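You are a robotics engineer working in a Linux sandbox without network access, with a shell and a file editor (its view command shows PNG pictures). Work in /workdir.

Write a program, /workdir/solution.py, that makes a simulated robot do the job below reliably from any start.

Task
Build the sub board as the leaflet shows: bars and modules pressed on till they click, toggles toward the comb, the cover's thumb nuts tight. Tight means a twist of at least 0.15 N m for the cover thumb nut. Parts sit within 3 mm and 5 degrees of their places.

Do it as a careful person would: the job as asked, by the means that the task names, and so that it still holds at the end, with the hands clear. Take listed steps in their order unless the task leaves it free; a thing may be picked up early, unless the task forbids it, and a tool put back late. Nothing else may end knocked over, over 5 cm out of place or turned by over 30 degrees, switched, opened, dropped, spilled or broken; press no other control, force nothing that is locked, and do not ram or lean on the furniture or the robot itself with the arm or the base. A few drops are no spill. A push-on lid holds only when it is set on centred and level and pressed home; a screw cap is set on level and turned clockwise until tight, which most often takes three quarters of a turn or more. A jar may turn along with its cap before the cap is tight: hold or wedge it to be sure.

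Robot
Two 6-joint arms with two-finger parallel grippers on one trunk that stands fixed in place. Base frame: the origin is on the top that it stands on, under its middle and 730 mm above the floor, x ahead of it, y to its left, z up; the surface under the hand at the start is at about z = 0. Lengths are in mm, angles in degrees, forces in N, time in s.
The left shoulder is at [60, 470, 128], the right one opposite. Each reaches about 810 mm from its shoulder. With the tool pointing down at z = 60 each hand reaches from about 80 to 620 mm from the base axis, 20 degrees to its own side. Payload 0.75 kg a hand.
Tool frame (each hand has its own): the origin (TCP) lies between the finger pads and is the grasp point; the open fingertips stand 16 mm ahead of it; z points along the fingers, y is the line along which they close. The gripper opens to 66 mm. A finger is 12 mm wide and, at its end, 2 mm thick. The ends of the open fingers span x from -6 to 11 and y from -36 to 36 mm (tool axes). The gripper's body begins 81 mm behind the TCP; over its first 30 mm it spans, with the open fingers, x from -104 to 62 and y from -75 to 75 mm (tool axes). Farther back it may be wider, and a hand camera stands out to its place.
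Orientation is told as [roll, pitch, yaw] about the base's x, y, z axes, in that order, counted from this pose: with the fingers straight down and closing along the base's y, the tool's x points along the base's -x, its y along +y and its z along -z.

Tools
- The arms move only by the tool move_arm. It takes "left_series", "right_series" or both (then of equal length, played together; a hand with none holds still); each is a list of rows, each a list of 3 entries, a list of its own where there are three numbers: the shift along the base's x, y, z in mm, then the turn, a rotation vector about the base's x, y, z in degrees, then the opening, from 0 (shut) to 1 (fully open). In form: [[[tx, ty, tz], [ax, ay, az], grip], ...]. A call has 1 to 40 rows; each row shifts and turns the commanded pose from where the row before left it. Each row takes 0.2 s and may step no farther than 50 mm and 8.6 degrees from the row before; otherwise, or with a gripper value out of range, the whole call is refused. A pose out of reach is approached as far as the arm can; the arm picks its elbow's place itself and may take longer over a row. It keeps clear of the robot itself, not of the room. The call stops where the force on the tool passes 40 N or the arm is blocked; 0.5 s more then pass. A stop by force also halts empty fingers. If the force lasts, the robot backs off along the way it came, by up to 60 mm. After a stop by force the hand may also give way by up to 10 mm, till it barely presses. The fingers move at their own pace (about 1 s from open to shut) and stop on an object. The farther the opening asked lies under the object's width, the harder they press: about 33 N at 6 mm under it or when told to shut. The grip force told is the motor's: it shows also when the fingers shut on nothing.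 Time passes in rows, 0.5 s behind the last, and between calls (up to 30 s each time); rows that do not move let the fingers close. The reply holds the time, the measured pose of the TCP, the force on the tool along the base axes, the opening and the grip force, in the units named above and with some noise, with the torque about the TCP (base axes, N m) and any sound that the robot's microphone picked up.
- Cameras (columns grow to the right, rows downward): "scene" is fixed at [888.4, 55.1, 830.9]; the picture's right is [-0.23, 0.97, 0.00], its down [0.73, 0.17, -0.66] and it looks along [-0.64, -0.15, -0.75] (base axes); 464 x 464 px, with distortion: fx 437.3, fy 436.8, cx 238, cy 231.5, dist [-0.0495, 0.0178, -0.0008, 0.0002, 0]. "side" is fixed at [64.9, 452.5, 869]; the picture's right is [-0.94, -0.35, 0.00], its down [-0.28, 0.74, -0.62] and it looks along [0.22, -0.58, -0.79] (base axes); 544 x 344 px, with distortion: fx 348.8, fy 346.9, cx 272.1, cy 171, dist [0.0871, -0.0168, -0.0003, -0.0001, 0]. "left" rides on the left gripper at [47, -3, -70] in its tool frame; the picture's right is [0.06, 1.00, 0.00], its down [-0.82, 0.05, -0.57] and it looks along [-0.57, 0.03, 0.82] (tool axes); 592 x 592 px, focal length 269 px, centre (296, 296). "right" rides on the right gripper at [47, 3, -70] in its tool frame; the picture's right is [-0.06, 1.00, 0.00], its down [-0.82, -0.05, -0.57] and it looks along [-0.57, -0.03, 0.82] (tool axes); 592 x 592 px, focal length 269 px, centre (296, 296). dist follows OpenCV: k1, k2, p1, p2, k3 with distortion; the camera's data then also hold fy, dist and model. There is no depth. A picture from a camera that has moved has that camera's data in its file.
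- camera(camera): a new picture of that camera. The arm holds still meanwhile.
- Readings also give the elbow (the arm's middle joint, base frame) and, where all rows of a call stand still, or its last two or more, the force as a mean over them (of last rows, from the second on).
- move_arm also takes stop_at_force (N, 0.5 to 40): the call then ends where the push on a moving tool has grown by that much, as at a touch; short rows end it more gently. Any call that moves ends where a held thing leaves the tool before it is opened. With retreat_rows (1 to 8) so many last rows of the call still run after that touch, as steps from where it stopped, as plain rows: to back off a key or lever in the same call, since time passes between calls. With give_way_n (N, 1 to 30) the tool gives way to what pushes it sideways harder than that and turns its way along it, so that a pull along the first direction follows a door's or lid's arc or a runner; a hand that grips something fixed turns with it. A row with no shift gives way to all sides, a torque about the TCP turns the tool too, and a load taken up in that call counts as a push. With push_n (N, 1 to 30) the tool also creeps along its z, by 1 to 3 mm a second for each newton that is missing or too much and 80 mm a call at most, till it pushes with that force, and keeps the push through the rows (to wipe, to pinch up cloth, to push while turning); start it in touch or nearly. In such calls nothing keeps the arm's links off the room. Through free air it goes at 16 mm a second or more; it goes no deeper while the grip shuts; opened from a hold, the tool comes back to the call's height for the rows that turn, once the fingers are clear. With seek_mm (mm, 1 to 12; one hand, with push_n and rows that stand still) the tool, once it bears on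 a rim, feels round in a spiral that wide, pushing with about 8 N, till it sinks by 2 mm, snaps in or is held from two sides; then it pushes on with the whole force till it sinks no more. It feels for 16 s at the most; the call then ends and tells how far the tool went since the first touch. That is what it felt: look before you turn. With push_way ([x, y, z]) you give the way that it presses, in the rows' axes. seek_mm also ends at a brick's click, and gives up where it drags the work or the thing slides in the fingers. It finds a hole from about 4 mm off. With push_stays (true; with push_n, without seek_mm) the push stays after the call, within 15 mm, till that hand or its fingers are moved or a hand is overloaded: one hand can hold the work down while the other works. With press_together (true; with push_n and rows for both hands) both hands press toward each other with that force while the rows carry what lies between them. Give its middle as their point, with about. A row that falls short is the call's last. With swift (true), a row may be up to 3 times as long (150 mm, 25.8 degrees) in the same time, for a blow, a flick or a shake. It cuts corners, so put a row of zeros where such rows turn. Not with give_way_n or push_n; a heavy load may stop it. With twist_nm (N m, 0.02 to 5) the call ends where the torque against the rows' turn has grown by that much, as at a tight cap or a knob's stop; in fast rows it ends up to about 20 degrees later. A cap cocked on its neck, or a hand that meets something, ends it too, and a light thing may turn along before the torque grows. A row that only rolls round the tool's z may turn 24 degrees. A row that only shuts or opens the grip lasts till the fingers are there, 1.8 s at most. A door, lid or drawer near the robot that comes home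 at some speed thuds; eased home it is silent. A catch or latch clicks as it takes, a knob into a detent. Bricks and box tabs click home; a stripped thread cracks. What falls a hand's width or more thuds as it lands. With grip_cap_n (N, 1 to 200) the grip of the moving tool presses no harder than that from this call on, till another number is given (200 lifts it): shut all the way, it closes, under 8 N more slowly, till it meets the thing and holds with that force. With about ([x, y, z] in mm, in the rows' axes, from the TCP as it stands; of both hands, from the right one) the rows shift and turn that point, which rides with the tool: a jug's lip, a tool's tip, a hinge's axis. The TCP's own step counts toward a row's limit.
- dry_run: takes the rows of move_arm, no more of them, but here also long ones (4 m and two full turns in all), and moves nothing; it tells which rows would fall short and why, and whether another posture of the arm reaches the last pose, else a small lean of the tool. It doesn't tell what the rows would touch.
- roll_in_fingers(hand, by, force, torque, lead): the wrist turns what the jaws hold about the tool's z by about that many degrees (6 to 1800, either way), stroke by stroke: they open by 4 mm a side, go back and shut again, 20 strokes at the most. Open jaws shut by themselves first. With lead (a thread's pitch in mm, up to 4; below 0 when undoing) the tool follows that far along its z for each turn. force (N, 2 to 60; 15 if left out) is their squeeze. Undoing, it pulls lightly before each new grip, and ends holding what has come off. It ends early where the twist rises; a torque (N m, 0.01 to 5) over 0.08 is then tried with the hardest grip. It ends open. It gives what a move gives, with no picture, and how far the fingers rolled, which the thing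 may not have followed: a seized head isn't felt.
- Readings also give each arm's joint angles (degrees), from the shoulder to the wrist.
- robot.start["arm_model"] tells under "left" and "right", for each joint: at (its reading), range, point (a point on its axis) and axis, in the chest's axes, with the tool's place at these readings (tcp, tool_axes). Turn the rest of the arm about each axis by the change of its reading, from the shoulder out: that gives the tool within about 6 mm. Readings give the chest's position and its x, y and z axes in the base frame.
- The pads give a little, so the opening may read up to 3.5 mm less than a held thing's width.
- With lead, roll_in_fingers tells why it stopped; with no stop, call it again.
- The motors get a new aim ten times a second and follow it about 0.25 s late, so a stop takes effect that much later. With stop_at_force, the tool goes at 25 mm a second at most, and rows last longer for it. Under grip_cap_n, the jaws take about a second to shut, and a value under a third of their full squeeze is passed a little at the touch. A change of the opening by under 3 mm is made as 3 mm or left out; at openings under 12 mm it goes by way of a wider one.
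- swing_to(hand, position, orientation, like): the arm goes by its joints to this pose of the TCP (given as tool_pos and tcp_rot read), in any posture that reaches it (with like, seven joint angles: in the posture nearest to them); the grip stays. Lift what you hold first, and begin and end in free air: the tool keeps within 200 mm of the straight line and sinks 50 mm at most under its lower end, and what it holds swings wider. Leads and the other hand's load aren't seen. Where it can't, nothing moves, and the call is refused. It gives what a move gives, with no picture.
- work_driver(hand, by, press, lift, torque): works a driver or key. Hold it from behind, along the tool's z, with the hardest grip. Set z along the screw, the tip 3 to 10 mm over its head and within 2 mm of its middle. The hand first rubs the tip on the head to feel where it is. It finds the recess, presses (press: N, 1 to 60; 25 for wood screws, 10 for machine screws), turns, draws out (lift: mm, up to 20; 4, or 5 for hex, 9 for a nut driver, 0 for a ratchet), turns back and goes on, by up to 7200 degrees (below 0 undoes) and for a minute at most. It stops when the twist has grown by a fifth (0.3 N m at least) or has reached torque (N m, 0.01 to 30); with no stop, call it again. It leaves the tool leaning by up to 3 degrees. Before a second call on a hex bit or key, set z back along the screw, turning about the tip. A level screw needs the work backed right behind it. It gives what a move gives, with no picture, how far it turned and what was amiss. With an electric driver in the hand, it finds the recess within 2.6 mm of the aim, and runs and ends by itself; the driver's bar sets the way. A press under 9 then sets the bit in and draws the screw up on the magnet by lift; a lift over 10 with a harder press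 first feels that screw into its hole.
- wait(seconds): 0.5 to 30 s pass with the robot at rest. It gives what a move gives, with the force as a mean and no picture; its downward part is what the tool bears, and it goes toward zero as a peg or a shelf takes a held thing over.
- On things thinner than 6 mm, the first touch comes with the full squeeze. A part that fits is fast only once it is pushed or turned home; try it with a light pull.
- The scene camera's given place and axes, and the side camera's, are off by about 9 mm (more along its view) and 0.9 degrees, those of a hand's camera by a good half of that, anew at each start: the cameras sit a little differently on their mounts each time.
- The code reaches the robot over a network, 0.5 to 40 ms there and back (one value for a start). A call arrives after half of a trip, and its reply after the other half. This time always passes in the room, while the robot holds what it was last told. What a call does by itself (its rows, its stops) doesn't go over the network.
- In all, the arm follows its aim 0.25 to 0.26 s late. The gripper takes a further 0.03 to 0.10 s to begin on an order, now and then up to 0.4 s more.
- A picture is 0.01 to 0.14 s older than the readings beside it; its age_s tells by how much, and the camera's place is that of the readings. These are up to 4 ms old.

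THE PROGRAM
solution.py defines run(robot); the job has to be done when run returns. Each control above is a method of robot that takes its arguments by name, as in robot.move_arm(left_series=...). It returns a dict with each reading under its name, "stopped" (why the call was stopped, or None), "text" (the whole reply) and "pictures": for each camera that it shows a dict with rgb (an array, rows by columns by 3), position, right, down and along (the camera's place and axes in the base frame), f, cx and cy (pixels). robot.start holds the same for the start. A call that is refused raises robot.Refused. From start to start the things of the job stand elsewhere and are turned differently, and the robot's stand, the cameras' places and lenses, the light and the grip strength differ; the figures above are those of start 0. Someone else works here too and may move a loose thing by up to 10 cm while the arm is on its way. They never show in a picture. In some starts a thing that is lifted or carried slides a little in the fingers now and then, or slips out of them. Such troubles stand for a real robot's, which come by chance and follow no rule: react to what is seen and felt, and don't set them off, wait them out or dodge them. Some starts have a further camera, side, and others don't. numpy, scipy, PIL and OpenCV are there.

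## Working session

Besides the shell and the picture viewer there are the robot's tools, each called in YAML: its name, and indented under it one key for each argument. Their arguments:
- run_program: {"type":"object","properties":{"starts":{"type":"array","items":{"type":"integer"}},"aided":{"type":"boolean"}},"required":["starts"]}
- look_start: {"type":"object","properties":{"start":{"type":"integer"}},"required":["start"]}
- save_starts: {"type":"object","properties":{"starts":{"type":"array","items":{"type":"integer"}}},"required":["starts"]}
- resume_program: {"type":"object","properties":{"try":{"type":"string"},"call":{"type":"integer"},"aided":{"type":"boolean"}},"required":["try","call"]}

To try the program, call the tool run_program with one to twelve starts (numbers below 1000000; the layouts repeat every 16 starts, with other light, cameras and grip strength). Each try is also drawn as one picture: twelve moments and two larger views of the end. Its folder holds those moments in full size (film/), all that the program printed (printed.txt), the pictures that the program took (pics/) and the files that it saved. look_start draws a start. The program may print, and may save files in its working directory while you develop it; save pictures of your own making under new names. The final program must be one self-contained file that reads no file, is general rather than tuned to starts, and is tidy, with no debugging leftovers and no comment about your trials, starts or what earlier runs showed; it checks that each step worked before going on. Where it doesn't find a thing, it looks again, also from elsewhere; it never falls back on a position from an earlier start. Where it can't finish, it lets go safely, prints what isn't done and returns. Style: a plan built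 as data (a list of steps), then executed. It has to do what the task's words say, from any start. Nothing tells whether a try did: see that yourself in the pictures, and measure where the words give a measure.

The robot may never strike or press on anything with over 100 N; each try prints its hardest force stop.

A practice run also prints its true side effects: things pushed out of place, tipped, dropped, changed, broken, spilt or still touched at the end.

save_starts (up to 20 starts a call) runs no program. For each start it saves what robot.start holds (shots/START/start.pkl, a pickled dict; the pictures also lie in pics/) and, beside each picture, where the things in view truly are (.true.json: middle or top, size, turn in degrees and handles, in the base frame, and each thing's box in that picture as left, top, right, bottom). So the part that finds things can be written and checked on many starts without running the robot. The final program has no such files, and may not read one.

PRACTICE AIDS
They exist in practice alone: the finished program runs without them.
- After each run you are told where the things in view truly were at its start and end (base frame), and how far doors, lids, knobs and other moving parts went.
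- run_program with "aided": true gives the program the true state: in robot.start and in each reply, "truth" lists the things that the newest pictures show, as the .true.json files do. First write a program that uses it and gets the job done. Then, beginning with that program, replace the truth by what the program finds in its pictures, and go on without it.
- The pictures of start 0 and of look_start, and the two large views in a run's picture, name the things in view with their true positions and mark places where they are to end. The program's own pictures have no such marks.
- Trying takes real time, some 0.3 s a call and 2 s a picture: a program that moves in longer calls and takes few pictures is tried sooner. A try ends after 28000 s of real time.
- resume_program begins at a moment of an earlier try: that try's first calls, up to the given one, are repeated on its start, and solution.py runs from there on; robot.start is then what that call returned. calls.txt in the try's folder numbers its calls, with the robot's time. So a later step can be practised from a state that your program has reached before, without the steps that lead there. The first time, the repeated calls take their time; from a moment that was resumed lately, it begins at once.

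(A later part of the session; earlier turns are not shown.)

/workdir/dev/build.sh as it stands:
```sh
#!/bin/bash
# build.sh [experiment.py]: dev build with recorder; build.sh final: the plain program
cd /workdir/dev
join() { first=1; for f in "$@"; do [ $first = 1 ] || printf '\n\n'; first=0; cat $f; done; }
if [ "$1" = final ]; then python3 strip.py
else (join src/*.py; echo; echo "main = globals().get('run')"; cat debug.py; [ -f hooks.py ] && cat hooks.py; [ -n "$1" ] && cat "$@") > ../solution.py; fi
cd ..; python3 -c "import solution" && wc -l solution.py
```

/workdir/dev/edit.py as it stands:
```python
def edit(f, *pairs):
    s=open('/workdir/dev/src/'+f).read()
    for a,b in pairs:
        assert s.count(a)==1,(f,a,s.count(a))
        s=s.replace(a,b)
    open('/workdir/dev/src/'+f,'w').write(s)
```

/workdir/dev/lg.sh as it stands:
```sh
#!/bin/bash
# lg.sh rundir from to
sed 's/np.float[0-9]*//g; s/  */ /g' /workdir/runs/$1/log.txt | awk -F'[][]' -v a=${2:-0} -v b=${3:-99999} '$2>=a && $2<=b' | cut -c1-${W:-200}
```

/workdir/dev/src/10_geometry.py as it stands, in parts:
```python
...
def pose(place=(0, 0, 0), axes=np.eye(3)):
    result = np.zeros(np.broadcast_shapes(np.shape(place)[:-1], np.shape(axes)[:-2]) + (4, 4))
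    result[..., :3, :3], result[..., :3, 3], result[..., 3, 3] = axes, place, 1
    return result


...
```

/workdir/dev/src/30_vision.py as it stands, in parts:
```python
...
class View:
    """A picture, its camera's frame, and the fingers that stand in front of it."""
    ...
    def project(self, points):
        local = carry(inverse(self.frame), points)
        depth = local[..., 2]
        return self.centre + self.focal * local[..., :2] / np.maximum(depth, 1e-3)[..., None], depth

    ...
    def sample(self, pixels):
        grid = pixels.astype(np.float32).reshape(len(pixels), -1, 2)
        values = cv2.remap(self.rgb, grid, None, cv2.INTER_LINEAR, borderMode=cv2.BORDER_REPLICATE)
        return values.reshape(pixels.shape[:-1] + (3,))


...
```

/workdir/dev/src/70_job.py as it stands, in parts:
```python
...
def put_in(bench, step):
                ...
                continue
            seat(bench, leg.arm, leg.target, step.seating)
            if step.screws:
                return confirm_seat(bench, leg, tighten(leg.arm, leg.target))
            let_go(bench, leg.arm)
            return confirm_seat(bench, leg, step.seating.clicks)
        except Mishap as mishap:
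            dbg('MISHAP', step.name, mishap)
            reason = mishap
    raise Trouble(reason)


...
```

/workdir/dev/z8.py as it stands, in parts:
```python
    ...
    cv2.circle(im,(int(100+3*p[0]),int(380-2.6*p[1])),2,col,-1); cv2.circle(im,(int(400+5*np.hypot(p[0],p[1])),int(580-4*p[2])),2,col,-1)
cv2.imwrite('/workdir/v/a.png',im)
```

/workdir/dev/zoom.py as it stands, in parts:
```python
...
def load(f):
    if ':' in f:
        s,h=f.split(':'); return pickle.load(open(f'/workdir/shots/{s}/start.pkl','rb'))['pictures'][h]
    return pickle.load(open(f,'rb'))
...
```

View /workdir/runs/027_start4012/film.png

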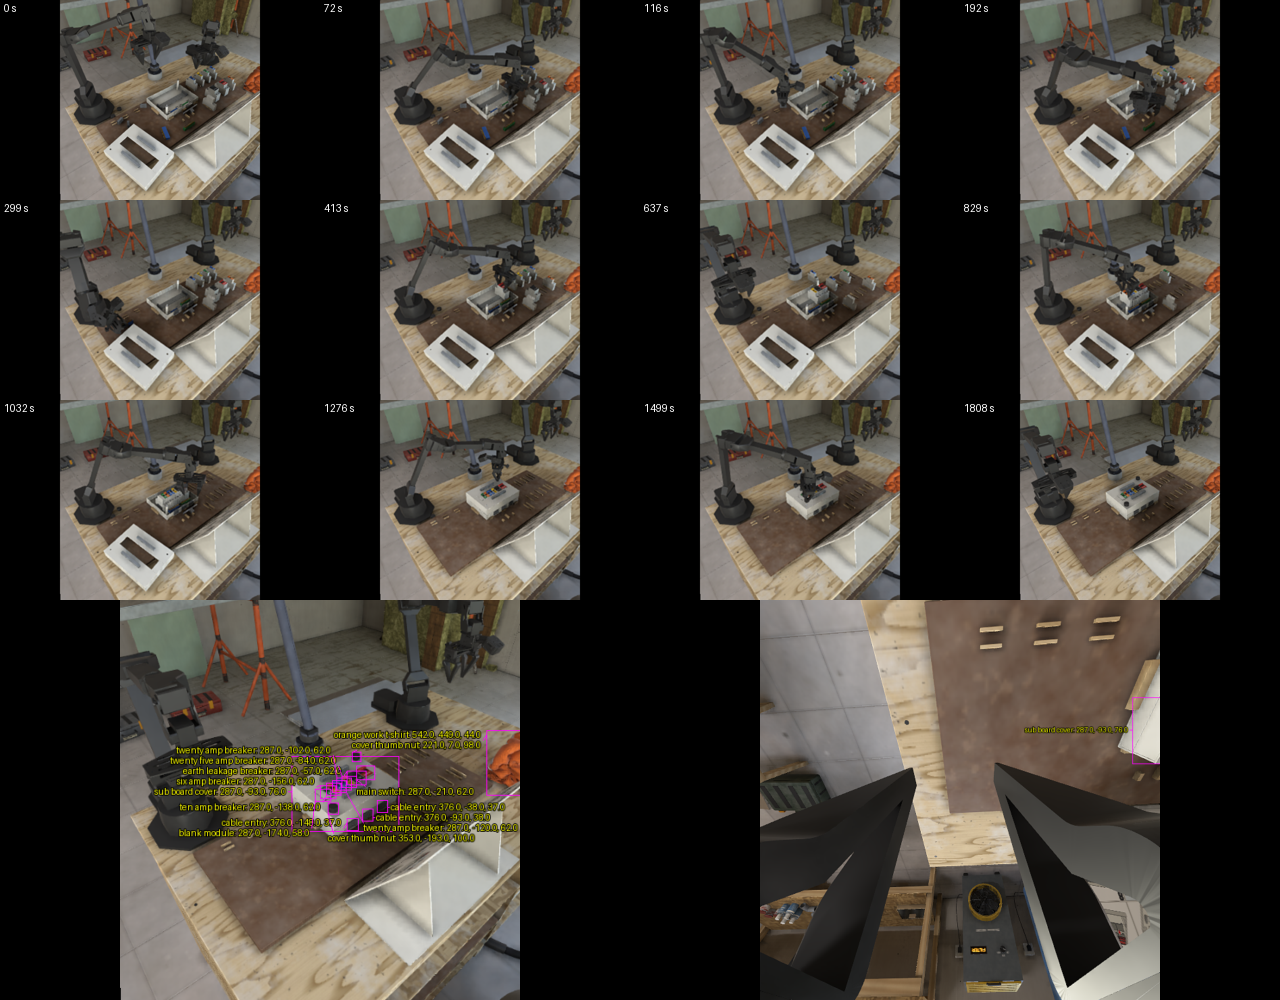

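```bash
cd /workdir; cd runs; cat 027_*/calls.txt | awk '{$1="";$2="";print}' | sort | uniq -c | sort -rn | head; ls 027_start4001/pics | head -5; ls 027_start4001/pics | wc -l; python3 - <<'E'
import glob,cv2,numpy as np
ims=[]
for d in sorted(glob.glob('027_*')):
    f=sorted(glob.glob(d+'/film/*.png'))[-1]; im=cv2.imread(f); h,w=im.shape[:2]
    c=im[int(.3*h):int(.68*h),int(.38*w):int(.76*w)]; c=cv2.resize(c,(300,300),interpolation=cv2.INTER_CUBIC)
    cv2.putText(c,d[-4:],(4,16),0,.55,(0,255,255),1); ims.append(c)
cv2.imwrite('/workdir/v/a.png',np.vstack([np.hstack(ims[:5]),np.hstack(ims[5:])]))
E
```

```text
   9923   s move_arm
   2059   s camera
     23   s swing_to
000_left.json
000_left.png
000_right.json
000_right.png
000_scene.json
384
```

View /workdir/v/a.png

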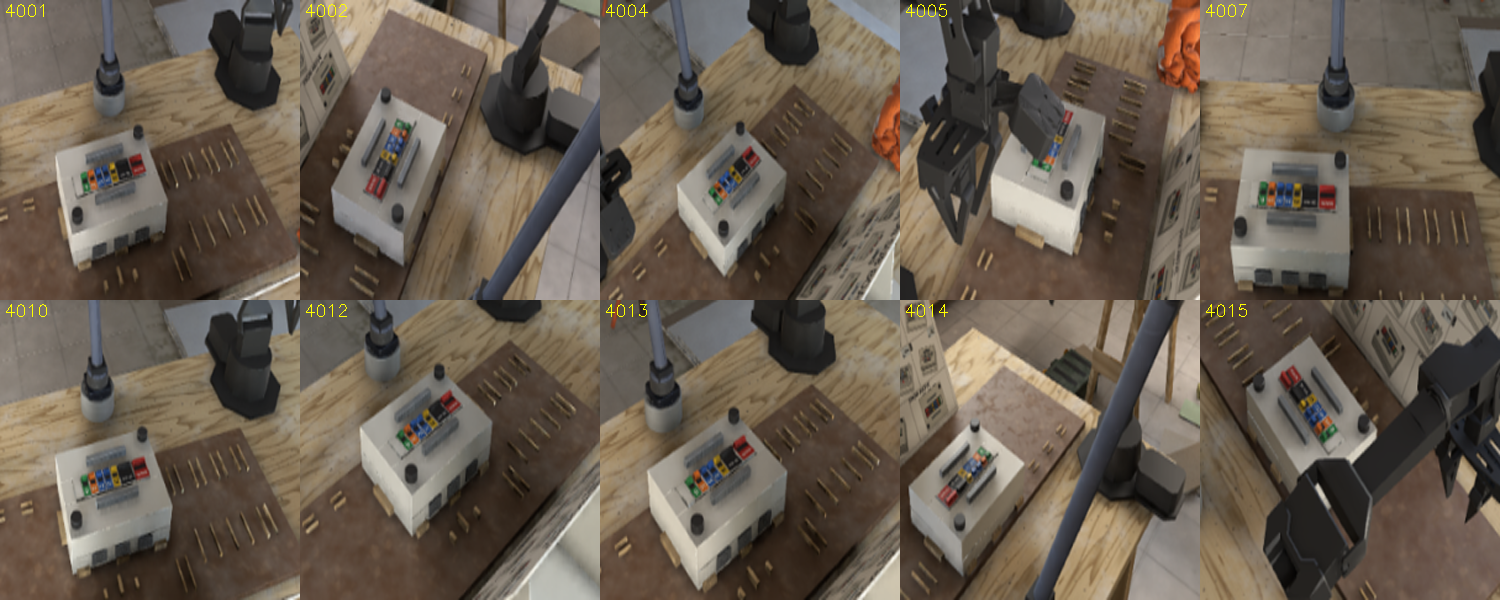

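```bash
cd /workdir/runs; cat 027_start4001/pics/$(ls 027_start4001/pics | grep json | sed -n 40p); echo; cat > /workdir/dev/z22.py <<'E'
import glob,cv2,json,sys,numpy as np
ims=[]
for d in sorted(glob.glob('/workdir/runs/'+sys.argv[1]+'_*')):
    sh={2:-50,10:50,11:50,13:50}.get(int(d.split('start')[1])%16,0); best=None
    for f in sorted(glob.glob(d+'/pics/*t.json')):
        j=json.load(open(f)); j=j.get('camera',j) if isinstance(j.get('camera'),dict) else j
        A=np.array([j['right'],j['down'],j['along']]); c=np.array(j['position'])
        def pr(p):
            l=A@(np.array(p)-c); return np.array([j['cx'],j['cy']])+j['f']*l[:2]/l[2],l[2]
        (a,da),(b,db)=pr((348,-50+sh,34)),pr((348,-136+sh,34))
        if min(da,db)<60 or max(da,db)>330 or min(*a,*b)<45 or max(*a,*b)>545: continue
        im=cv2.imread(f[:-4]+'png'); hsv=cv2.cvtColor(im,cv2.COLOR_BGR2HSV)
        def cnt(p,lo,hi):
            x,y=p.astype(int); h=hsv[y-40:y+40,x-40:x+40]; return ((h[...,0]>lo)&(h[...,0]<hi)&(h[...,1]>70)&(h[...,2]>40)).sum()
        if cnt(a,45,85)>350 and cnt(b,100,125)>350: best=(f,im,(a+b)/2,da)
    f,im,m,da=best; r=int(115*269/da)
    c=cv2.getRectSubPix(im,(2*r,2*r),tuple(map(float,m))); c=cv2.resize(c,(300,300),interpolation=cv2.INTER_CUBIC)
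    cv2.putText(c,d[-4:]+' '+f.split('/')[-1][:3]+'/%d'%(len(glob.glob(d+'/pics/*png'))),(4,16),0,.55,(0,255,255),1); ims.append(c)
while len(ims)%5: ims.append(0*ims[0])
cv2.imwrite('/workdir/v/a.png',np.vstack([np.hstack(ims[i:i+5]) for i in range(0,len(ims),5)]))
E
python3 /workdir/dev/z22.py 027
```

```text
{"position": [375.3, -200.1, 118.7], "right": [-0.9918, 0.1077, 0.0692], "down": [0.1277, 0.7987, 0.588], "along": [0.0081, 0.592, -0.8059], "f": 269.3, "cx": 296.0, "cy": 296.0, "age_s": 0.019}
```

View /workdir/v/a.png

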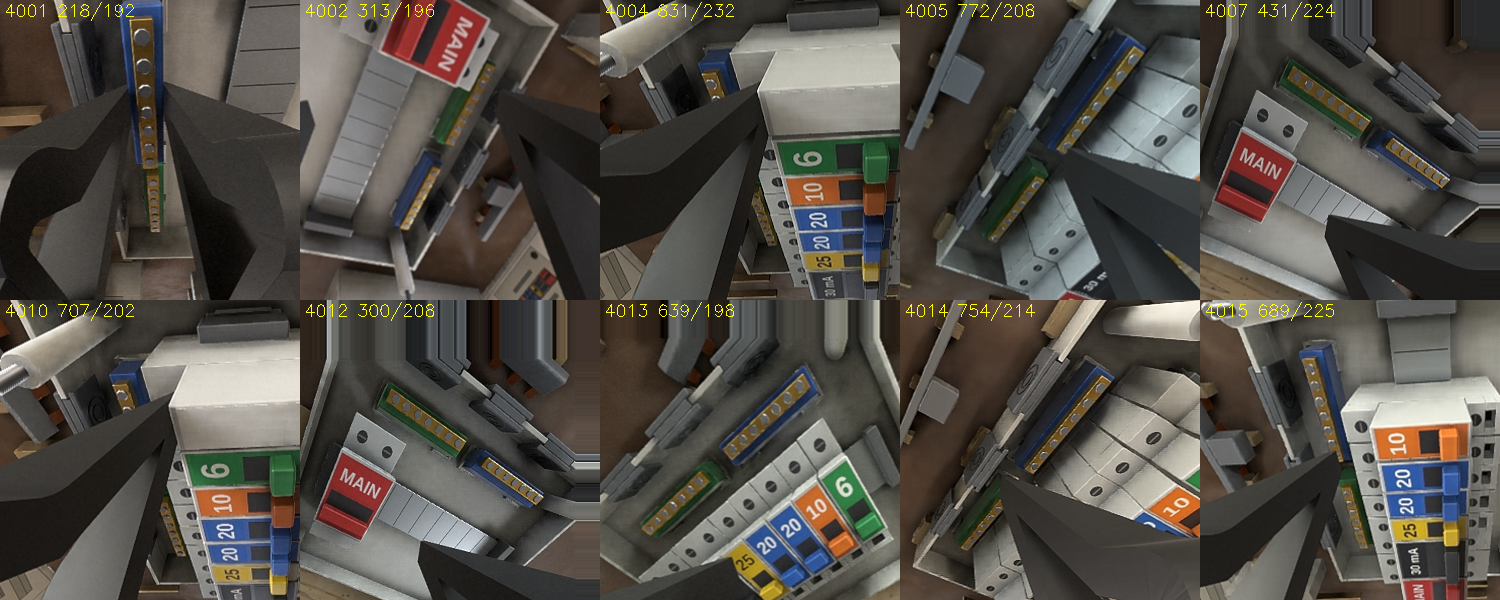

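```bash
cd /workdir/dev; grep -n -B3 -A3 "reason = mishap" src/70_job.py; python3 - <<'E'
from edit import edit
edit('70_job.py',('''            reason = mishap
''','''            reason = mishap
            print(f'Another try for the {step.name}: {mishap}.')
'''))
E
./build.sh final; python3 lint.py; diff ../solution.py ../runs/027_start4001/solution.py; rm -rf src_old28; cp -r src src_old28
```

```text
110-            return confirm_seat(bench, leg, step.seating.clicks)
111-        except Mishap as mishap:
112-            dbg('MISHAP', step.name, mishap)
113:            reason = mishap
114-    raise Trouble(reason)
115-
116-
2356 solution.py
long []
2293d2292
<             print(f'Another try for the {step.name}: {mishap}.')
```

run_program:
  starts: [5008,5011,5014,5016,5017,5019]

```text
start 5008: the program ran to its end; ended at 1867 s after 1193 calls; force stops 0; side effects: none; picture: runs/028_start5008/film.png
truly, at the start (base frame, mm): comb busbar middle [426.0, -113.0, 30.0], turned -90.0 degrees; cable entry middle [149.0, -305.0, 12.0], turned -32.0 degrees; cable entry middle [243.0, -320.0, 27.0], turned 101.0 degrees; cable entry middle [226.0, -472.0, 27.0], turned -3.0 degrees; sub board cover middle [408.0, -373.0, 43.0], turned -90.0 degrees; main switch middle [484.0, 183.0, 33.0], turned -83.0 degrees; earth leakage breaker middle [408.0, 112.0, 55.0], turned -90.0 degrees; twenty five amp breaker middle [263.0, 152.0, 55.0], turned -90.0 degrees; twenty amp breaker middle [263.0, 277.0, 55.0], turned -90.0 degrees; twenty amp breaker middle [263.0, 87.0, 55.0], turned -90.0 degrees; ten amp breaker middle [408.0, 272.0, 55.0], turned -90.0 degrees; six amp breaker middle [263.0, 215.0, 55.0], turned -90.0 degrees; blank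 module middle [448.0, 37.0, 51.0], turned -90.0 degrees; earth bar middle [479.0, -207.0, 22.0], turned 37.0 degrees; neutral bar middle [474.0, -29.0, 22.0], turned -9.0 degrees; cover thumb nut middle [226.0, -560.0, 9.0], turned 144.0 degrees
truly, at the end (base frame, mm): comb busbar middle [242.0, -111.0, 74.0], turned -90.0 degrees; cable entry middle [377.0, -148.0, 37.0], turned -90.0 degrees; cable entry middle [376.0, -93.0, 38.0], turned 90.0 degrees; cable entry middle [377.0, -38.0, 37.0], turned 90.0 degrees; sub board cover middle [287.0, -93.0, 76.0], turned -91.0 degrees; main switch middle [287.0, -21.0, 62.0], turned -90.0 degrees; earth leakage breaker middle [287.0, -57.0, 62.0], turned -90.0 degrees; twenty five amp breaker middle [287.0, -84.0, 62.0], turned -90.0 degrees; twenty amp breaker middle [287.0, -102.0, 62.0], turned -90.0 degrees; twenty amp breaker middle [287.0, -120.0, 62.0], turned -90.0 degrees; ten amp breaker middle [287.0, -138.0, 62.0], turned -90.0 degrees; six amp breaker middle [287.0, -156.0, 62.0], turned -90.0 degrees; blank module middle [287.0, -174.0, 58.0], turned -90.0 degrees; earth bar middle [348.0, -50.0, 34.0], turned 90.0 degrees; neutral bar middle [348.0, -136.0, 34.0], turned 90.0 degrees; cover thumb nut middle [353.0, -193.0, 100.0], turned 145.0 degrees

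start 5011: the program ran to its end; ended at 1795 s after 1158 calls; force stops 0; side effects: none; picture: runs/028_start5011/film.png
truly, at the start (base frame, mm): comb busbar middle [426.0, -113.0, 30.0], turned -90.0 degrees; cable entry middle [188.0, -376.0, 27.0], turned -172.0 degrees; cable entry middle [134.0, -292.0, 12.0], turned -88.0 degrees; cable entry middle [196.0, -483.0, 27.0], turned -45.0 degrees; sub board cover middle [408.0, -373.0, 43.0], turned -90.0 degrees; main switch middle [488.0, 203.0, 33.0], turned 19.0 degrees; earth leakage breaker middle [408.0, 112.0, 55.0], turned -90.0 degrees; twenty five amp breaker middle [263.0, 152.0, 55.0], turned -90.0 degrees; twenty amp breaker middle [263.0, 277.0, 55.0], turned -90.0 degrees; twenty amp breaker middle [263.0, 87.0, 55.0], turned -90.0 degrees; ten amp breaker middle [408.0, 272.0, 55.0], turned -90.0 degrees; six amp breaker middle [263.0, 215.0, 55.0], turned -90.0 degrees; blank module middle [448.0, 37.0, 51.0], turned -90.0 degrees; earth bar middle [475.0, -160.0, 22.0], turned 106.0 degrees; neutral bar middle [483.0, -70.0, 28.0], turned -90.0 degrees; cover thumb nut middle [130.0, -340.0, 9.0], turned 16.0 degrees
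truly, at the end (base frame, mm): comb busbar middle [243.0, -111.0, 74.0], turned -90.0 degrees; cable entry middle [376.0, -93.0, 38.0], turned -90.0 degrees; cable entry middle [376.0, -38.0, 37.0], turned -90.0 degrees; cable entry middle [377.0, -148.0, 37.0], turned 90.0 degrees; sub board cover middle [286.0, -93.0, 76.0], turned -90.0 degrees; main switch middle [287.0, -21.0, 62.0], turned -90.0 degrees; earth leakage breaker middle [287.0, -57.0, 62.0], turned -90.0 degrees; twenty five amp breaker middle [287.0, -84.0, 62.0], turned -90.0 degrees; twenty amp breaker middle [287.0, -102.0, 62.0], turned -90.0 degrees; twenty amp breaker middle [287.0, -120.0, 62.0], turned -90.0 degrees; ten amp breaker middle [287.0, -138.0, 62.0], turned -90.0 degrees; six amp breaker middle [287.0, -156.0, 62.0], turned -90.0 degrees; blank module middle [287.0, -174.0, 58.0], turned -90.0 degrees; earth bar middle [348.0, -50.0, 34.0], turned 90.0 degrees; neutral bar middle [348.0, -136.0, 34.0], turned -90.0 degrees; cover thumb nut middle [353.0, -193.0, 100.0], turned 123.0 degrees
Another try for the cable entry: the fingers did not get hold of it.
Another try for the cover thumb nut: the fingers did not get hold of it.

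start 5014: the program ran to its end; ended at 1952 s after 1267 calls; force stops 0; side effects: none; picture: runs/028_start5014/film.png
truly, at the start (base frame, mm): comb busbar middle [465.0, -110.0, 22.0], turned -86.0 degrees; cable entry middle [152.0, -198.0, 12.0], turned -130.0 degrees; cable entry middle [162.0, -268.0, 12.0], turned -86.0 degrees; cable entry middle [198.0, -408.0, 27.0], turned -52.0 degrees; sub board cover middle [444.0, -428.0, 43.0], turned -3.0 degrees; main switch middle [475.0, 185.0, 33.0], turned 53.0 degrees; earth leakage breaker middle [408.0, 112.0, 55.0], turned -90.0 degrees; twenty five amp breaker middle [263.0, 152.0, 55.0], turned -90.0 degrees; twenty amp breaker middle [263.0, 277.0, 55.0], turned -90.0 degrees; twenty amp breaker middle [263.0, 87.0, 55.0], turned -90.0 degrees; ten amp breaker middle [408.0, 272.0, 55.0], turned -90.0 degrees; six amp breaker middle [263.0, 215.0, 55.0], turned -90.0 degrees; blank module middle [448.0, 37.0, 51.0], turned -90.0 degrees; earth bar middle [441.0, -208.0, 22.0], turned -31.0 degrees; neutral bar middle [472.0, -13.0, 22.0], turned 33.0 degrees; cover thumb nut middle [274.0, -271.0, 24.0], turned 4.0 degrees
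truly, at the end (base frame, mm): comb busbar middle [241.0, -112.0, 71.0], turned -90.0 degrees; cable entry middle [376.0, -38.0, 37.0], turned -90.0 degrees; cable entry middle [376.0, -93.0, 38.0], turned -90.0 degrees; cable entry middle [376.0, -148.0, 37.0], turned 90.0 degrees; sub board cover middle [287.0, -93.0, 76.0], turned 89.0 degrees; main switch middle [287.0, -21.0, 62.0], turned -90.0 degrees; earth leakage breaker middle [287.0, -57.0, 62.0], turned -90.0 degrees; twenty five amp breaker middle [287.0, -84.0, 62.0], turned -90.0 degrees; twenty amp breaker middle [287.0, -102.0, 62.0], turned -90.0 degrees; twenty amp breaker middle [287.0, -120.0, 62.0], turned -90.0 degrees; ten amp breaker middle [287.0, -138.0, 62.0], turned -90.0 degrees; six amp breaker middle [287.0, -156.0, 62.0], turned -90.0 degrees; blank module middle [287.0, -174.0, 58.0], turned -90.0 degrees; earth bar middle [348.0, -50.0, 34.0], turned 90.0 degrees; neutral bar middle [348.0, -136.0, 34.0], turned 90.0 degrees; cover thumb nut middle [221.0, 7.0, 98.0], turned -2.0 degrees
Another try for the cable entry: the fingers did not get hold of it.
Another try for the earth leakage breaker: it slipped from the fingers.

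start 5016: the program ran to its end; ended at 1769 s after 1137 calls; force stops 0; side effects: none; picture: runs/028_start5016/film.png
truly, at the start (base frame, mm): comb busbar middle [426.0, -113.0, 30.0], turned -90.0 degrees; cable entry middle [151.0, -260.0, 12.0], turned -13.0 degrees; cable entry middle [199.0, -272.0, 27.0], turned -65.0 degrees; cable entry middle [196.0, -493.0, 27.0], turned 1.0 degrees; sub board cover middle [394.0, -363.0, 43.0], turned 89.0 degrees; main switch middle [408.0, 197.0, 55.0], turned -90.0 degrees; earth leakage breaker middle [408.0, 112.0, 55.0], turned -90.0 degrees; twenty five amp breaker middle [263.0, 152.0, 55.0], turned -90.0 degrees; twenty amp breaker middle [263.0, 277.0, 55.0], turned -90.0 degrees; twenty amp breaker middle [263.0, 87.0, 55.0], turned -90.0 degrees; ten amp breaker middle [408.0, 272.0, 55.0], turned -90.0 degrees; six amp breaker middle [263.0, 215.0, 55.0], turned -90.0 degrees; blank module middle [448.0, 37.0, 51.0], turned -90.0 degrees; earth bar middle [483.0, -156.0, 28.0], turned -90.0 degrees; neutral bar middle [483.0, -70.0, 28.0], turned -90.0 degrees; cover thumb nut middle [155.0, -150.0, 9.0], turned -148.0 degrees
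truly, at the end (base frame, mm): comb busbar middle [243.0, -110.0, 74.0], turned -90.0 degrees; cable entry middle [377.0, -147.0, 37.0], turned 90.0 degrees; cable entry middle [376.0, -93.0, 38.0], turned -90.0 degrees; cable entry middle [376.0, -38.0, 37.0], turned 90.0 degrees; sub board cover middle [287.0, -92.0, 76.0], turned 90.0 degrees; main switch middle [287.0, -20.0, 62.0], turned -90.0 degrees; earth leakage breaker middle [287.0, -56.0, 62.0], turned -90.0 degrees; twenty five amp breaker middle [287.0, -84.0, 62.0], turned -90.0 degrees; twenty amp breaker middle [288.0, -102.0, 62.0], turned -90.0 degrees; twenty amp breaker middle [287.0, -120.0, 62.0], turned -90.0 degrees; ten amp breaker middle [287.0, -138.0, 62.0], turned -90.0 degrees; six amp breaker middle [288.0, -156.0, 62.0], turned -90.0 degrees; blank module middle [288.0, -174.0, 58.0], turned -90.0 degrees; earth bar middle [348.0, -50.0, 34.0], turned -90.0 degrees; neutral bar middle [348.0, -136.0, 34.0], turned -90.0 degrees; cover thumb nut middle [353.0, -193.0, 100.0], turned 47.0 degrees

start 5017: the program ran to its end; ended at 1944 s after 1212 calls; force stops 0; side effects: none; picture: runs/028_start5017/film.png
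truly, at the start (base frame, mm): comb busbar middle [427.0, -113.0, 30.0], turned -90.0 degrees; cable entry middle [158.0, -272.0, 12.0], turned 57.0 degrees; cable entry middle [165.0, -361.0, 6.0], turned 115.0 degrees; cable entry middle [264.0, -449.0, 27.0], turned -34.0 degrees; sub board cover middle [441.0, -431.0, 41.0], turned 179.0 degrees; main switch middle [492.0, 185.0, 33.0], turned -11.0 degrees; earth leakage breaker middle [408.0, 112.0, 55.0], turned -90.0 degrees; twenty five amp breaker middle [263.0, 152.0, 55.0], turned -90.0 degrees; twenty amp breaker middle [263.0, 277.0, 55.0], turned -90.0 degrees; twenty amp breaker middle [263.0, 87.0, 55.0], turned -90.0 degrees; ten amp breaker middle [408.0, 272.0, 55.0], turned -90.0 degrees; six amp breaker middle [263.0, 215.0, 55.0], turned -90.0 degrees; blank module middle [448.0, 37.0, 51.0], turned -90.0 degrees; earth bar middle [442.0, -287.0, 22.0], turned -35.0 degrees; neutral bar middle [449.0, -20.0, 22.0], turned 148.0 degrees; cover thumb nut middle [221.0, -271.0, 24.0], turned 127.0 degrees
truly, at the end (base frame, mm): comb busbar middle [243.0, -111.0, 74.0], turned -90.0 degrees; cable entry middle [376.0, -39.0, 37.0], turned 90.0 degrees; cable entry middle [376.0, -148.0, 37.0], turned -90.0 degrees; cable entry middle [376.0, -93.0, 38.0], turned 90.0 degrees; sub board cover middle [286.0, -94.0, 76.0], turned -90.0 degrees; main switch middle [287.0, -22.0, 62.0], turned -90.0 degrees; earth leakage breaker middle [287.0, -58.0, 62.0], turned -90.0 degrees; twenty five amp breaker middle [287.0, -84.0, 62.0], turned -90.0 degrees; twenty amp breaker middle [287.0, -102.0, 62.0], turned -90.0 degrees; twenty amp breaker middle [287.0, -120.0, 62.0], turned -90.0 degrees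; ten amp breaker middle [287.0, -138.0, 62.0], turned -90.0 degrees; six amp breaker middle [287.0, -156.0, 62.0], turned -90.0 degrees; blank module middle [287.0, -174.0, 58.0], turned -90.0 degrees; earth bar middle [348.0, -50.0, 34.0], turned 90.0 degrees; neutral bar middle [348.0, -136.0, 34.0], turned -90.0 degrees; cover thumb nut middle [221.0, 7.0, 98.0], turned 144.0 degrees

start 5019: the program ran to its end; ended at 2226 s after 1340 calls; force stops 0; side effects: none; picture: runs/028_start5019/film.png
truly, at the start (base frame, mm): comb busbar middle [427.0, -63.0, 30.0], turned -90.0 degrees; cable entry middle [161.0, -294.0, 6.0], turned -104.0 degrees; cable entry middle [233.0, -475.0, 20.0], turned 85.0 degrees; cable entry middle [190.0, -398.0, 27.0], turned -123.0 degrees; sub board cover middle [408.0, -323.0, 43.0], turned -90.0 degrees; main switch middle [502.0, 242.0, 33.0], turned 5.0 degrees; earth leakage breaker middle [408.0, 162.0, 55.0], turned -90.0 degrees; twenty five amp breaker middle [263.0, 202.0, 55.0], turned -90.0 degrees; twenty amp breaker middle [263.0, 327.0, 55.0], turned -90.0 degrees; twenty amp breaker middle [263.0, 137.0, 55.0], turned -90.0 degrees; ten amp breaker middle [408.0, 322.0, 55.0], turned -90.0 degrees; six amp breaker middle [263.0, 265.0, 55.0], turned -90.0 degrees; blank module middle [448.0, 87.0, 51.0], turned -90.0 degrees; earth bar middle [490.0, -43.0, 22.0], turned 85.0 degrees; neutral bar middle [462.0, 49.0, 22.0], turned 5.0 degrees; cover thumb nut middle [261.0, -205.0, 24.0], turned -28.0 degrees
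truly, at the end (base frame, mm): comb busbar middle [242.0, -61.0, 74.0], turned -90.0 degrees; cable entry middle [376.0, -43.0, 38.0], turned -90.0 degrees; cable entry middle [376.0, -98.0, 37.0], turned 90.0 degrees; cable entry middle [376.0, 12.0, 37.0], turned 90.0 degrees; sub board cover middle [287.0, -43.0, 76.0], turned -91.0 degrees; main switch middle [287.0, 29.0, 62.0], turned -90.0 degrees; earth leakage breaker middle [287.0, -7.0, 62.0], turned -90.0 degrees; twenty five amp breaker middle [287.0, -34.0, 62.0], turned -90.0 degrees; twenty amp breaker middle [287.0, -70.0, 62.0], turned -90.0 degrees; twenty amp breaker middle [287.0, -52.0, 62.0], turned -90.0 degrees; ten amp breaker middle [287.0, -88.0, 62.0], turned -90.0 degrees; six amp breaker middle [287.0, -106.0, 62.0], turned -90.0 degrees; blank module middle [287.0, -124.0, 58.0], turned -90.0 degrees; earth bar middle [348.0, 0.0, 34.0], turned 90.0 degrees; neutral bar middle [348.0, -86.0, 34.0], turned 90.0 degrees; cover thumb nut middle [221.0, 57.0, 98.0], turned -56.0 degrees
```

```bash
cd /workdir/runs; cat > /workdir/dev/z23.py <<'E'
import glob,cv2,json,sys,numpy as np
d='/workdir/runs/'+sys.argv[1]; lo,hi=int(sys.argv[2]),int(sys.argv[3]); P=eval(sys.argv[4]); R=float(sys.argv[5]); ims=[]
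for f in sorted(glob.glob(d+'/pics/*t.json'),key=lambda f:int(f.split('/')[-1].split('_')[0])):
    n=int(f.split('/')[-1].split('_')[0])
    if not lo<=n<=hi: continue
    j=json.load(open(f)); A=np.array([j['right'],j['down'],j['along']]); l=A@(np.array(P)-np.array(j['position']))
    if l[2]<40: continue
    m=np.array([j['cx'],j['cy']])+j['f']*l[:2]/l[2]
    if m.min()<0 or m.max()>592 or l[2]>400: continue
    im=cv2.imread(f[:-4]+'png'); r=int(R*269/l[2])
    c=cv2.resize(cv2.getRectSubPix(im,(2*r,2*r),tuple(map(float,m))),(300,300),interpolation=cv2.INTER_CUBIC)
    cv2.putText(c,'%d%s'%(n,f.split('_')[-1][0]),(4,16),0,.55,(0,255,255),1); ims.append(c)
print(len(ims)); ims=ims[:20]
while len(ims)%5: ims.append(0*ims[0])
cv2.imwrite('/workdir/v/a.png',np.vstack([np.hstack(ims[i:i+5]) for i in range(0,len(ims),5)]))
E
ls 028_start5014/pics | grep png | sort -n | tr '\n' ' ' | sed 's/\.png//g; s/_right/r/g; s/_left/l/g' | cut -c700-; python3 ../dev/z23.py 028_start5014 730 900 "(245,-111,74)" 70
```

```text
600r 602r 607r 620r 625r 627r 630l 632l 640l 643l 651r 653r 662r 664r 668r 677r 683r 685r 688l 690l 696l 698l 706r 708r 715r 717r 720r 726r 731r 733r 736l 738l 744l 747l 755r 757r 765r 767r 771r 785r 791r 793r 795r 797r 804r 806r 808r 817r 822r 824r 826r 828r 838r 840r 842r 852r 857r 859r 861r 863r 870r 872r 874r 883r 1072r 1074r 1076r 1078r 1080r 1082r 1084r 1086r 1094r 1096r 1098r 1106r 1295r 1297r 1299r 1317r 
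23
```

View /workdir/v/a.png

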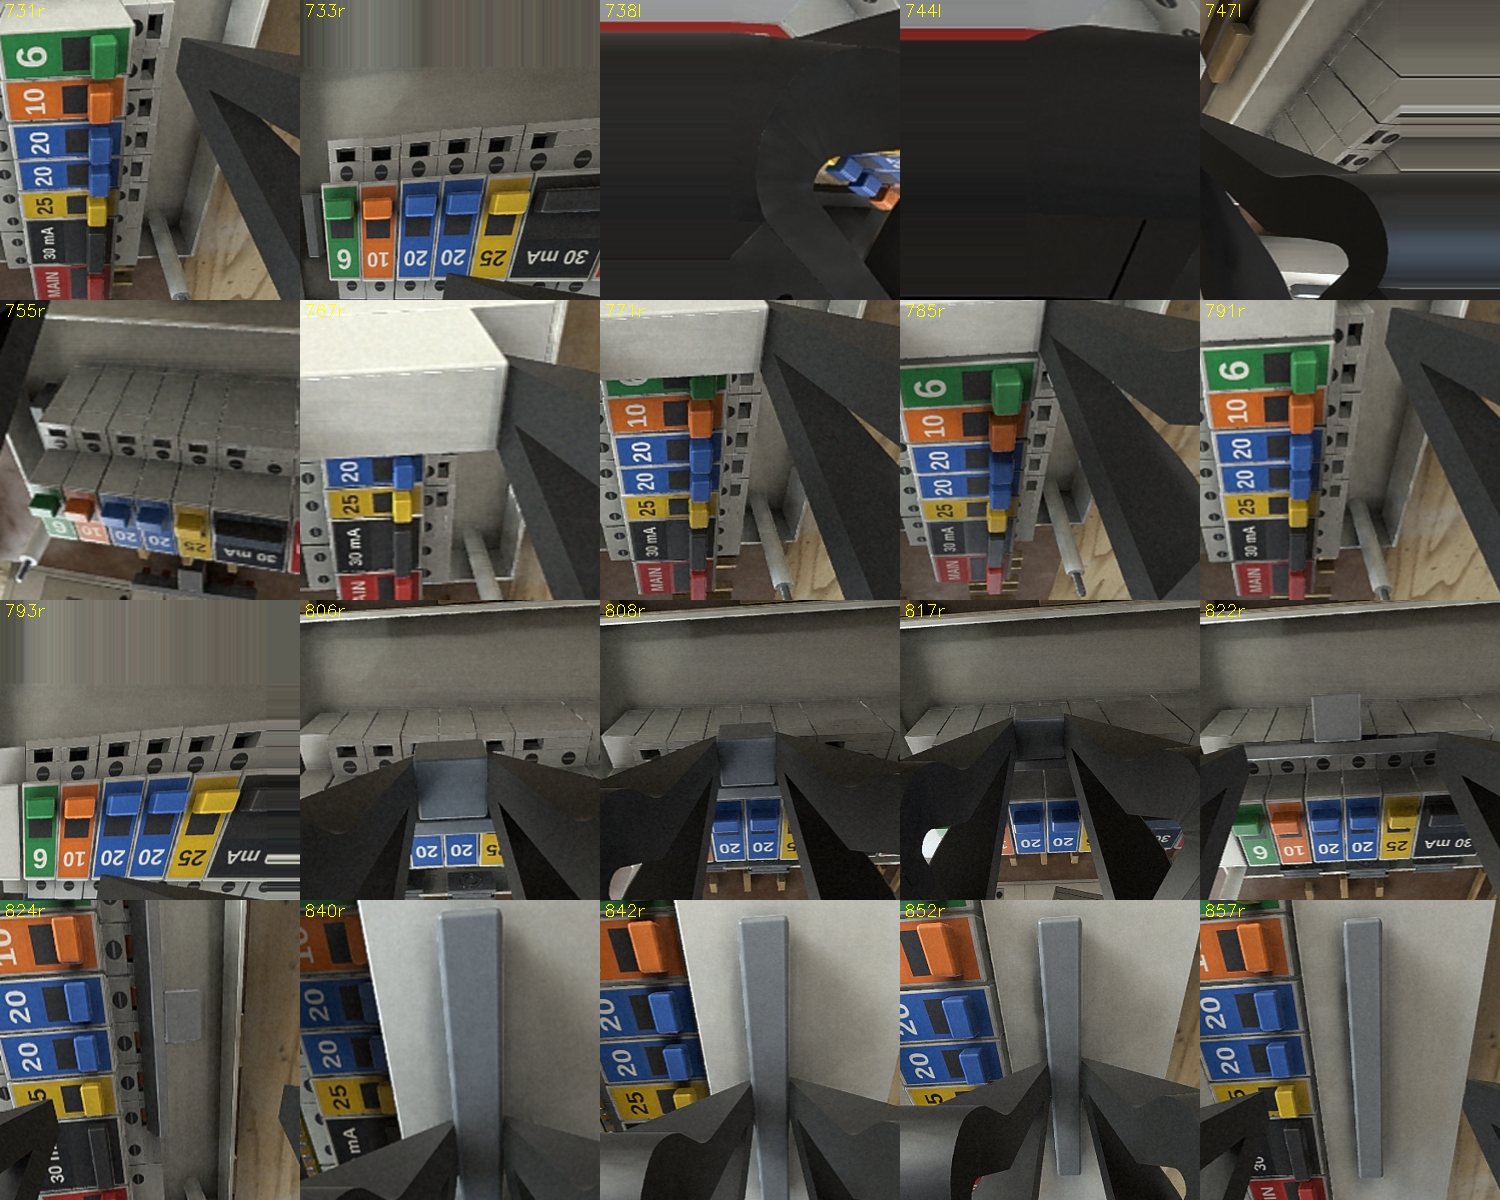

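```bash
cd /workdir/runs; cat > /workdir/dev/z24.py <<'E'
import os; os.chdir('/workdir/dev')
from lib import *
import json
def pic(f):
    j=json.load(open(f)); j['rgb']=cv2.imread(f[:-4]+'png')[...,::-1].copy()
    return j,pose(j['position'],np.c_[j['right'],j['down'],j['along']])
def numbered(d): return {int(f.split('/')[-1].split('_')[0]):f for f in glob.glob('/workdir/runs/'+d+'/pics/*t.json')}
if __name__=='__main__':
    ims=[]
    for d in sys.argv[1:]:
        N=numbered(d); ks=sorted(N); sh={2:-50,10:50,11:50,13:50}.get(int(d.split('start')[1])%16,0)
        # the last views that look at the comb's place from near, before the cover is fetched
        near=[k for k in ks if 'right' in N[k] and np.linalg.norm(pic(N[k])[1][:3,3]-(245,-111+sh,74))<230]
        def white(k):
            j,F=pic(N[k]); v=View(j,F); p=v.project(np.array([[215,-111+sh,20.],[215,-81+sh,20.],[215,-141+sh,20.]]))[0]
            return v.sample(p[None]).mean()
        print(d,[(k,int(white(k))) for k in near if k>600])
E
python3 ../dev/z24.py 028_start5014 028_start5016 028_start5008
```

```text
028_start5014 [(602, 173), (607, 82), (620, 98), (625, 113), (627, 143), (653, 85), (662, 84), (664, 126), (668, 85), (677, 70), (683, 91), (685, 107), (708, 85), (715, 106), (717, 139), (720, 60), (726, 56), (731, 84), (733, 108), (755, 94), (757, 123), (765, 121), (767, 194), (771, 67), (785, 45), (791, 101), (793, 108), (797, 59), (804, 80), (806, 108), (808, 96), (817, 96), (822, 101), (824, 91), (840, 66), (842, 95), (852, 92), (857, 102), (861, 117), (863, 128), (870, 33), (872, 109), (874, 110), (883, 119), (1072, 115), (1074, 52), (1096, 107), (1098, 67), (1106, 55), (1297, 120), (1299, 128), (1317, 69)]
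028_start5016 [(602, 96), (604, 100), (608, 58), (618, 63), (623, 67), (625, 68), (647, 26), (649, 62), (655, 58), (657, 94), (660, 48), (668, 45), (673, 59), (675, 120), (679, 34), (685, 48), (687, 39), (689, 47), (696, 43), (702, 50), (704, 106), (722, 119), (724, 137), (731, 127), (736, 145), (755, 103), (757, 118), (761, 109), (947, 132), (949, 149), (951, 47), (953, 97), (955, 96), (957, 78), (959, 93), (961, 104), (967, 93), (989, 125), (991, 165), (996, 159), (1170, 75), (1172, 52), (1186, 64)]
028_start5008 [(605, 95), (607, 116), (611, 84), (622, 76), (627, 75), (629, 89), (653, 101), (659, 102), (661, 87), (664, 62), (671, 64), (676, 63), (678, 78), (700, 127), (702, 101), (708, 90), (711, 75), (715, 56), (724, 41), (729, 69), (731, 94), (733, 105), (735, 69), (741, 46), (743, 87), (745, 94), (752, 94), (758, 84), (760, 59), (772, 114), (774, 116), (781, 128), (786, 150), (801, 125), (803, 121), (807, 116), (990, 52), (992, 43), (1041, 131), (1043, 135), (1047, 129), (1223, 91), (1225, 104), (1239, 110)]
```

```bash
cd /workdir/dev; for d in ../runs/02[56]_*; do echo -n "$(basename $d) "; W=200 ./lg.sh $(basename $d) | grep "RESULT comb"; done; W=200 ./lg.sh 026_start3007 | grep -A22 "LEG comb" | head -40
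```

```text
025_start2002 [622] RESULT comb busbar 0.41 0.47 [-0.65 -0.48 0.59 -0.23 -1.42 -0.06] []
025_start2005 [742] RESULT comb busbar 0.43 0.46 [ 0.09 0.99 0.12 -0.13 -1.32 -0.42] []
025_start2006 [750] RESULT comb busbar 0.34 0.41 [-0.16 0.56 0.95 0.7 1.17 0.2 ] []
025_start2007 [985] RESULT comb busbar 0.31 0.33 [-0.58 0.97 0.64 -0.61 0.32 0.02] []
025_start2009 [778] RESULT comb busbar 0.39 0.45 [-0.38 -0.89 0.6 0.86 -1.05 0.54] []
025_start2010 [680] RESULT comb busbar 0.32 0.40 [-1.41 0.79 1.29 2.13 1.28 0.92] []
025_start2011 [839] RESULT comb busbar 0.30 0.36 [0.14 0.8 1.44 2.12 0.96 0.6 ] []
025_start2012 [669] RESULT comb busbar 0.43 0.44 [-0.53 -0.6 -0.3 0.85 -1.46 -0.23] []
025_start2013 [769] RESULT comb busbar 0.34 0.38 [-0.77 -0.09 -0.34 -0.42 0.06 0.04] []
025_start2015 [741] RESULT comb busbar 0.42 0.44 [ 0.02 -0.33 0.32 -0.71 -0.66 -0.03] []
026_start3000 [735] RESULT comb busbar 0.32 0.37 [-0.17 -0.22 0.99 2.19 2.1 0.09] []
026_start3003 [848] RESULT comb busbar 0.25 0.32 [0.02 0.4 0.58 0.69 1.29 0.07] []
026_start3004 [675] RESULT comb busbar 0.37 0.44 [-0.39 -0.03 -1.1 1.52 -4.15 -0.34] []
026_start3006 [688] RESULT comb busbar 0.36 0.50 [-1.12 0.31 1.93 0.3 -0.15 0.37] []
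026_start3007 [666] RESULT comb busbar 0.29 0.35 [ 0.26 -0.98 -1.59 -1.87 2.1 -0.97] []
026_start3008 [748] RESULT comb busbar 0.26 0.33 [-0.93 1.12 0.98 -0.35 0.99 -0.24] []
026_start3009 [674] RESULT comb busbar 0.41 0.49 [ 0.71 -0.6 0.56 1.39 -2.14 0.36] []
026_start3011 [714] RESULT comb busbar 0.36 0.43 [-1.05 -0.32 1.49 0.33 0.54 -0.36] []
026_start3012 [806] RESULT comb busbar 0.37 0.37 [ 0.31 0.02 1.08 0.25 1.15 -0.38] []
026_start3015 [756] RESULT comb busbar 0.35 0.44 [-0.2 0.6 1.12 2.22 2.69 0.43] []
[634] LEG comb busbar right [-12. 0. 18.5] True [ 435.75 -113.05 18.03] [ 253.5 -111. 60.7] 0.57
[638] examine comb busbar [((0.82), (0.81))] 0.81 139.90 [-0.05 0.27 -2.17 0.39 0.2 -0.07]
[641] descent [-0.71 0.17 0.02 0.14 0.25 0.03] [1.9 2.5 2.8]
[642] grip 18.70 20 [ 1.2 -1.23 1.68 0.12 0.18 -0.46]
[644] in hand comb busbar 0.63 0.71 [ 0.01 -0.18 -0.16 -0.08 -0.09 0.57] [-0.17 -0.19 -0.24 -0.06 -1.08 0.76] TAKEN
[646] in hand comb busbar 0.56 0.59 [-0.07 -0.21 0.03 -0.06 -0.03 -0.17] [-0.08 -0.21 -0.11 -0.36 -0.42 -0.37] 
[648] in hand comb busbar 0.45 0.61 [-0.08 0.41 0.03 0.08 -0.02 0. ] [-1.19 -0.31 1.54 0.46 0.98 0.58] TAKEN
[653] lined up 5 [ 0.44 0.09 0.09 -0.19 -0.09 -0.07]
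[654] sunk [-0.75 0.62 -2.8 0.05 -0.15 0.44] [0.9 1.9 2.5] False
[655] bear [ 0.38 1.04 -0.08 0.34 -0.03 0.18] [1.5 0.8 3.2] False
[656] bear [0.03 0.96 0.84 0.34 0.08 0.19] [-2.1 -4. 6.4] False
[657] bear [ 0.05 0.9 0.91 0.24 -0.02 0.19] [-1. -3.5 10.1] False
[658] bear [ 0.05 0.9 0.91 0.24 -0.02 0.19] [ 0.4 2.1 18. ] False
[659] in hand comb busbar 0.46 0.52 [ 0.07 -0. 0.37 0. 0.04 0.01] [-0.04 -0.06 1.17 -0.11 0.77 0.22] 
[659] in hand comb busbar 0.46 0.53 [ 0.07 -0. 0.37 0. 0.04 0.01] [-0.15 -0.05 1.25 -0.32 0.64 0.33] 
[659] by vision [ 0.81 -1.1 -1.25 -0.23 0.06 -0.14] []
[666] RESULT comb busbar 0.29 0.35 [ 0.26 -0.98 -1.59 -1.87 2.1 -0.97] []
[666] CHECKPOINT comb busbar
[666] LEG sub board cover right [-46. 0. 49.5] True [ 407.99 -373. 15.01] [288. -93. 48.] 0.09
[670] examine sub board cover [((0.91), (0.78))] 0.73 294.22 [ 0.07 -0.11 -0.43 0.05 -0.1 0.01]
[673] descent [ 0.58 0.83 1.18 -0.05 -0.12 -0.13] [0.5 0.4 3.4]
[674] grip 11.50 10 [ 0.54 0.96 2.48 0.06 -0.32 -0.12]
[676] in hand sub board cover 0.52 0.58 [ 0.01 -0.42 -0.2 0.53 -0.26 0.17] [-0.72 -0.52 -0.32 1.16 -0.27 0.36] 
```

```bash
cd /workdir/runs; cat > /workdir/dev/z25.py <<'E'
from z24 import *
ims=[]
for d,k in (('028_start5014',822),('028_start5014',824),('028_start5016',702),('028_start5016',704),('028_start5008',758),('028_start5008',760)):
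    N=numbered(d); j,F=pic(N[k]); v=View(j,F); m,dep=v.project(np.array([245,-111,74.])); r=int(62*269/dep)
    c=cv2.resize(cv2.getRectSubPix(j['rgb'][...,::-1].copy(),(2*r,2*r),tuple(map(float,m))),(500,500),interpolation=cv2.INTER_CUBIC)
    c=np.clip((c/255.)**0.7*255*1.15,0,255).astype(np.uint8)
    cv2.putText(c,'%s %d'%(d[-4:],k),(4,16),0,.55,(0,255,255),1); ims.append(c)
cv2.imwrite('/workdir/v/a.png',np.hstack([np.vstack(ims[i:i+2]) for i in (0,2,4)]))
E
cd /workdir/dev; python3 z25.py
```

```text
(no output)
```

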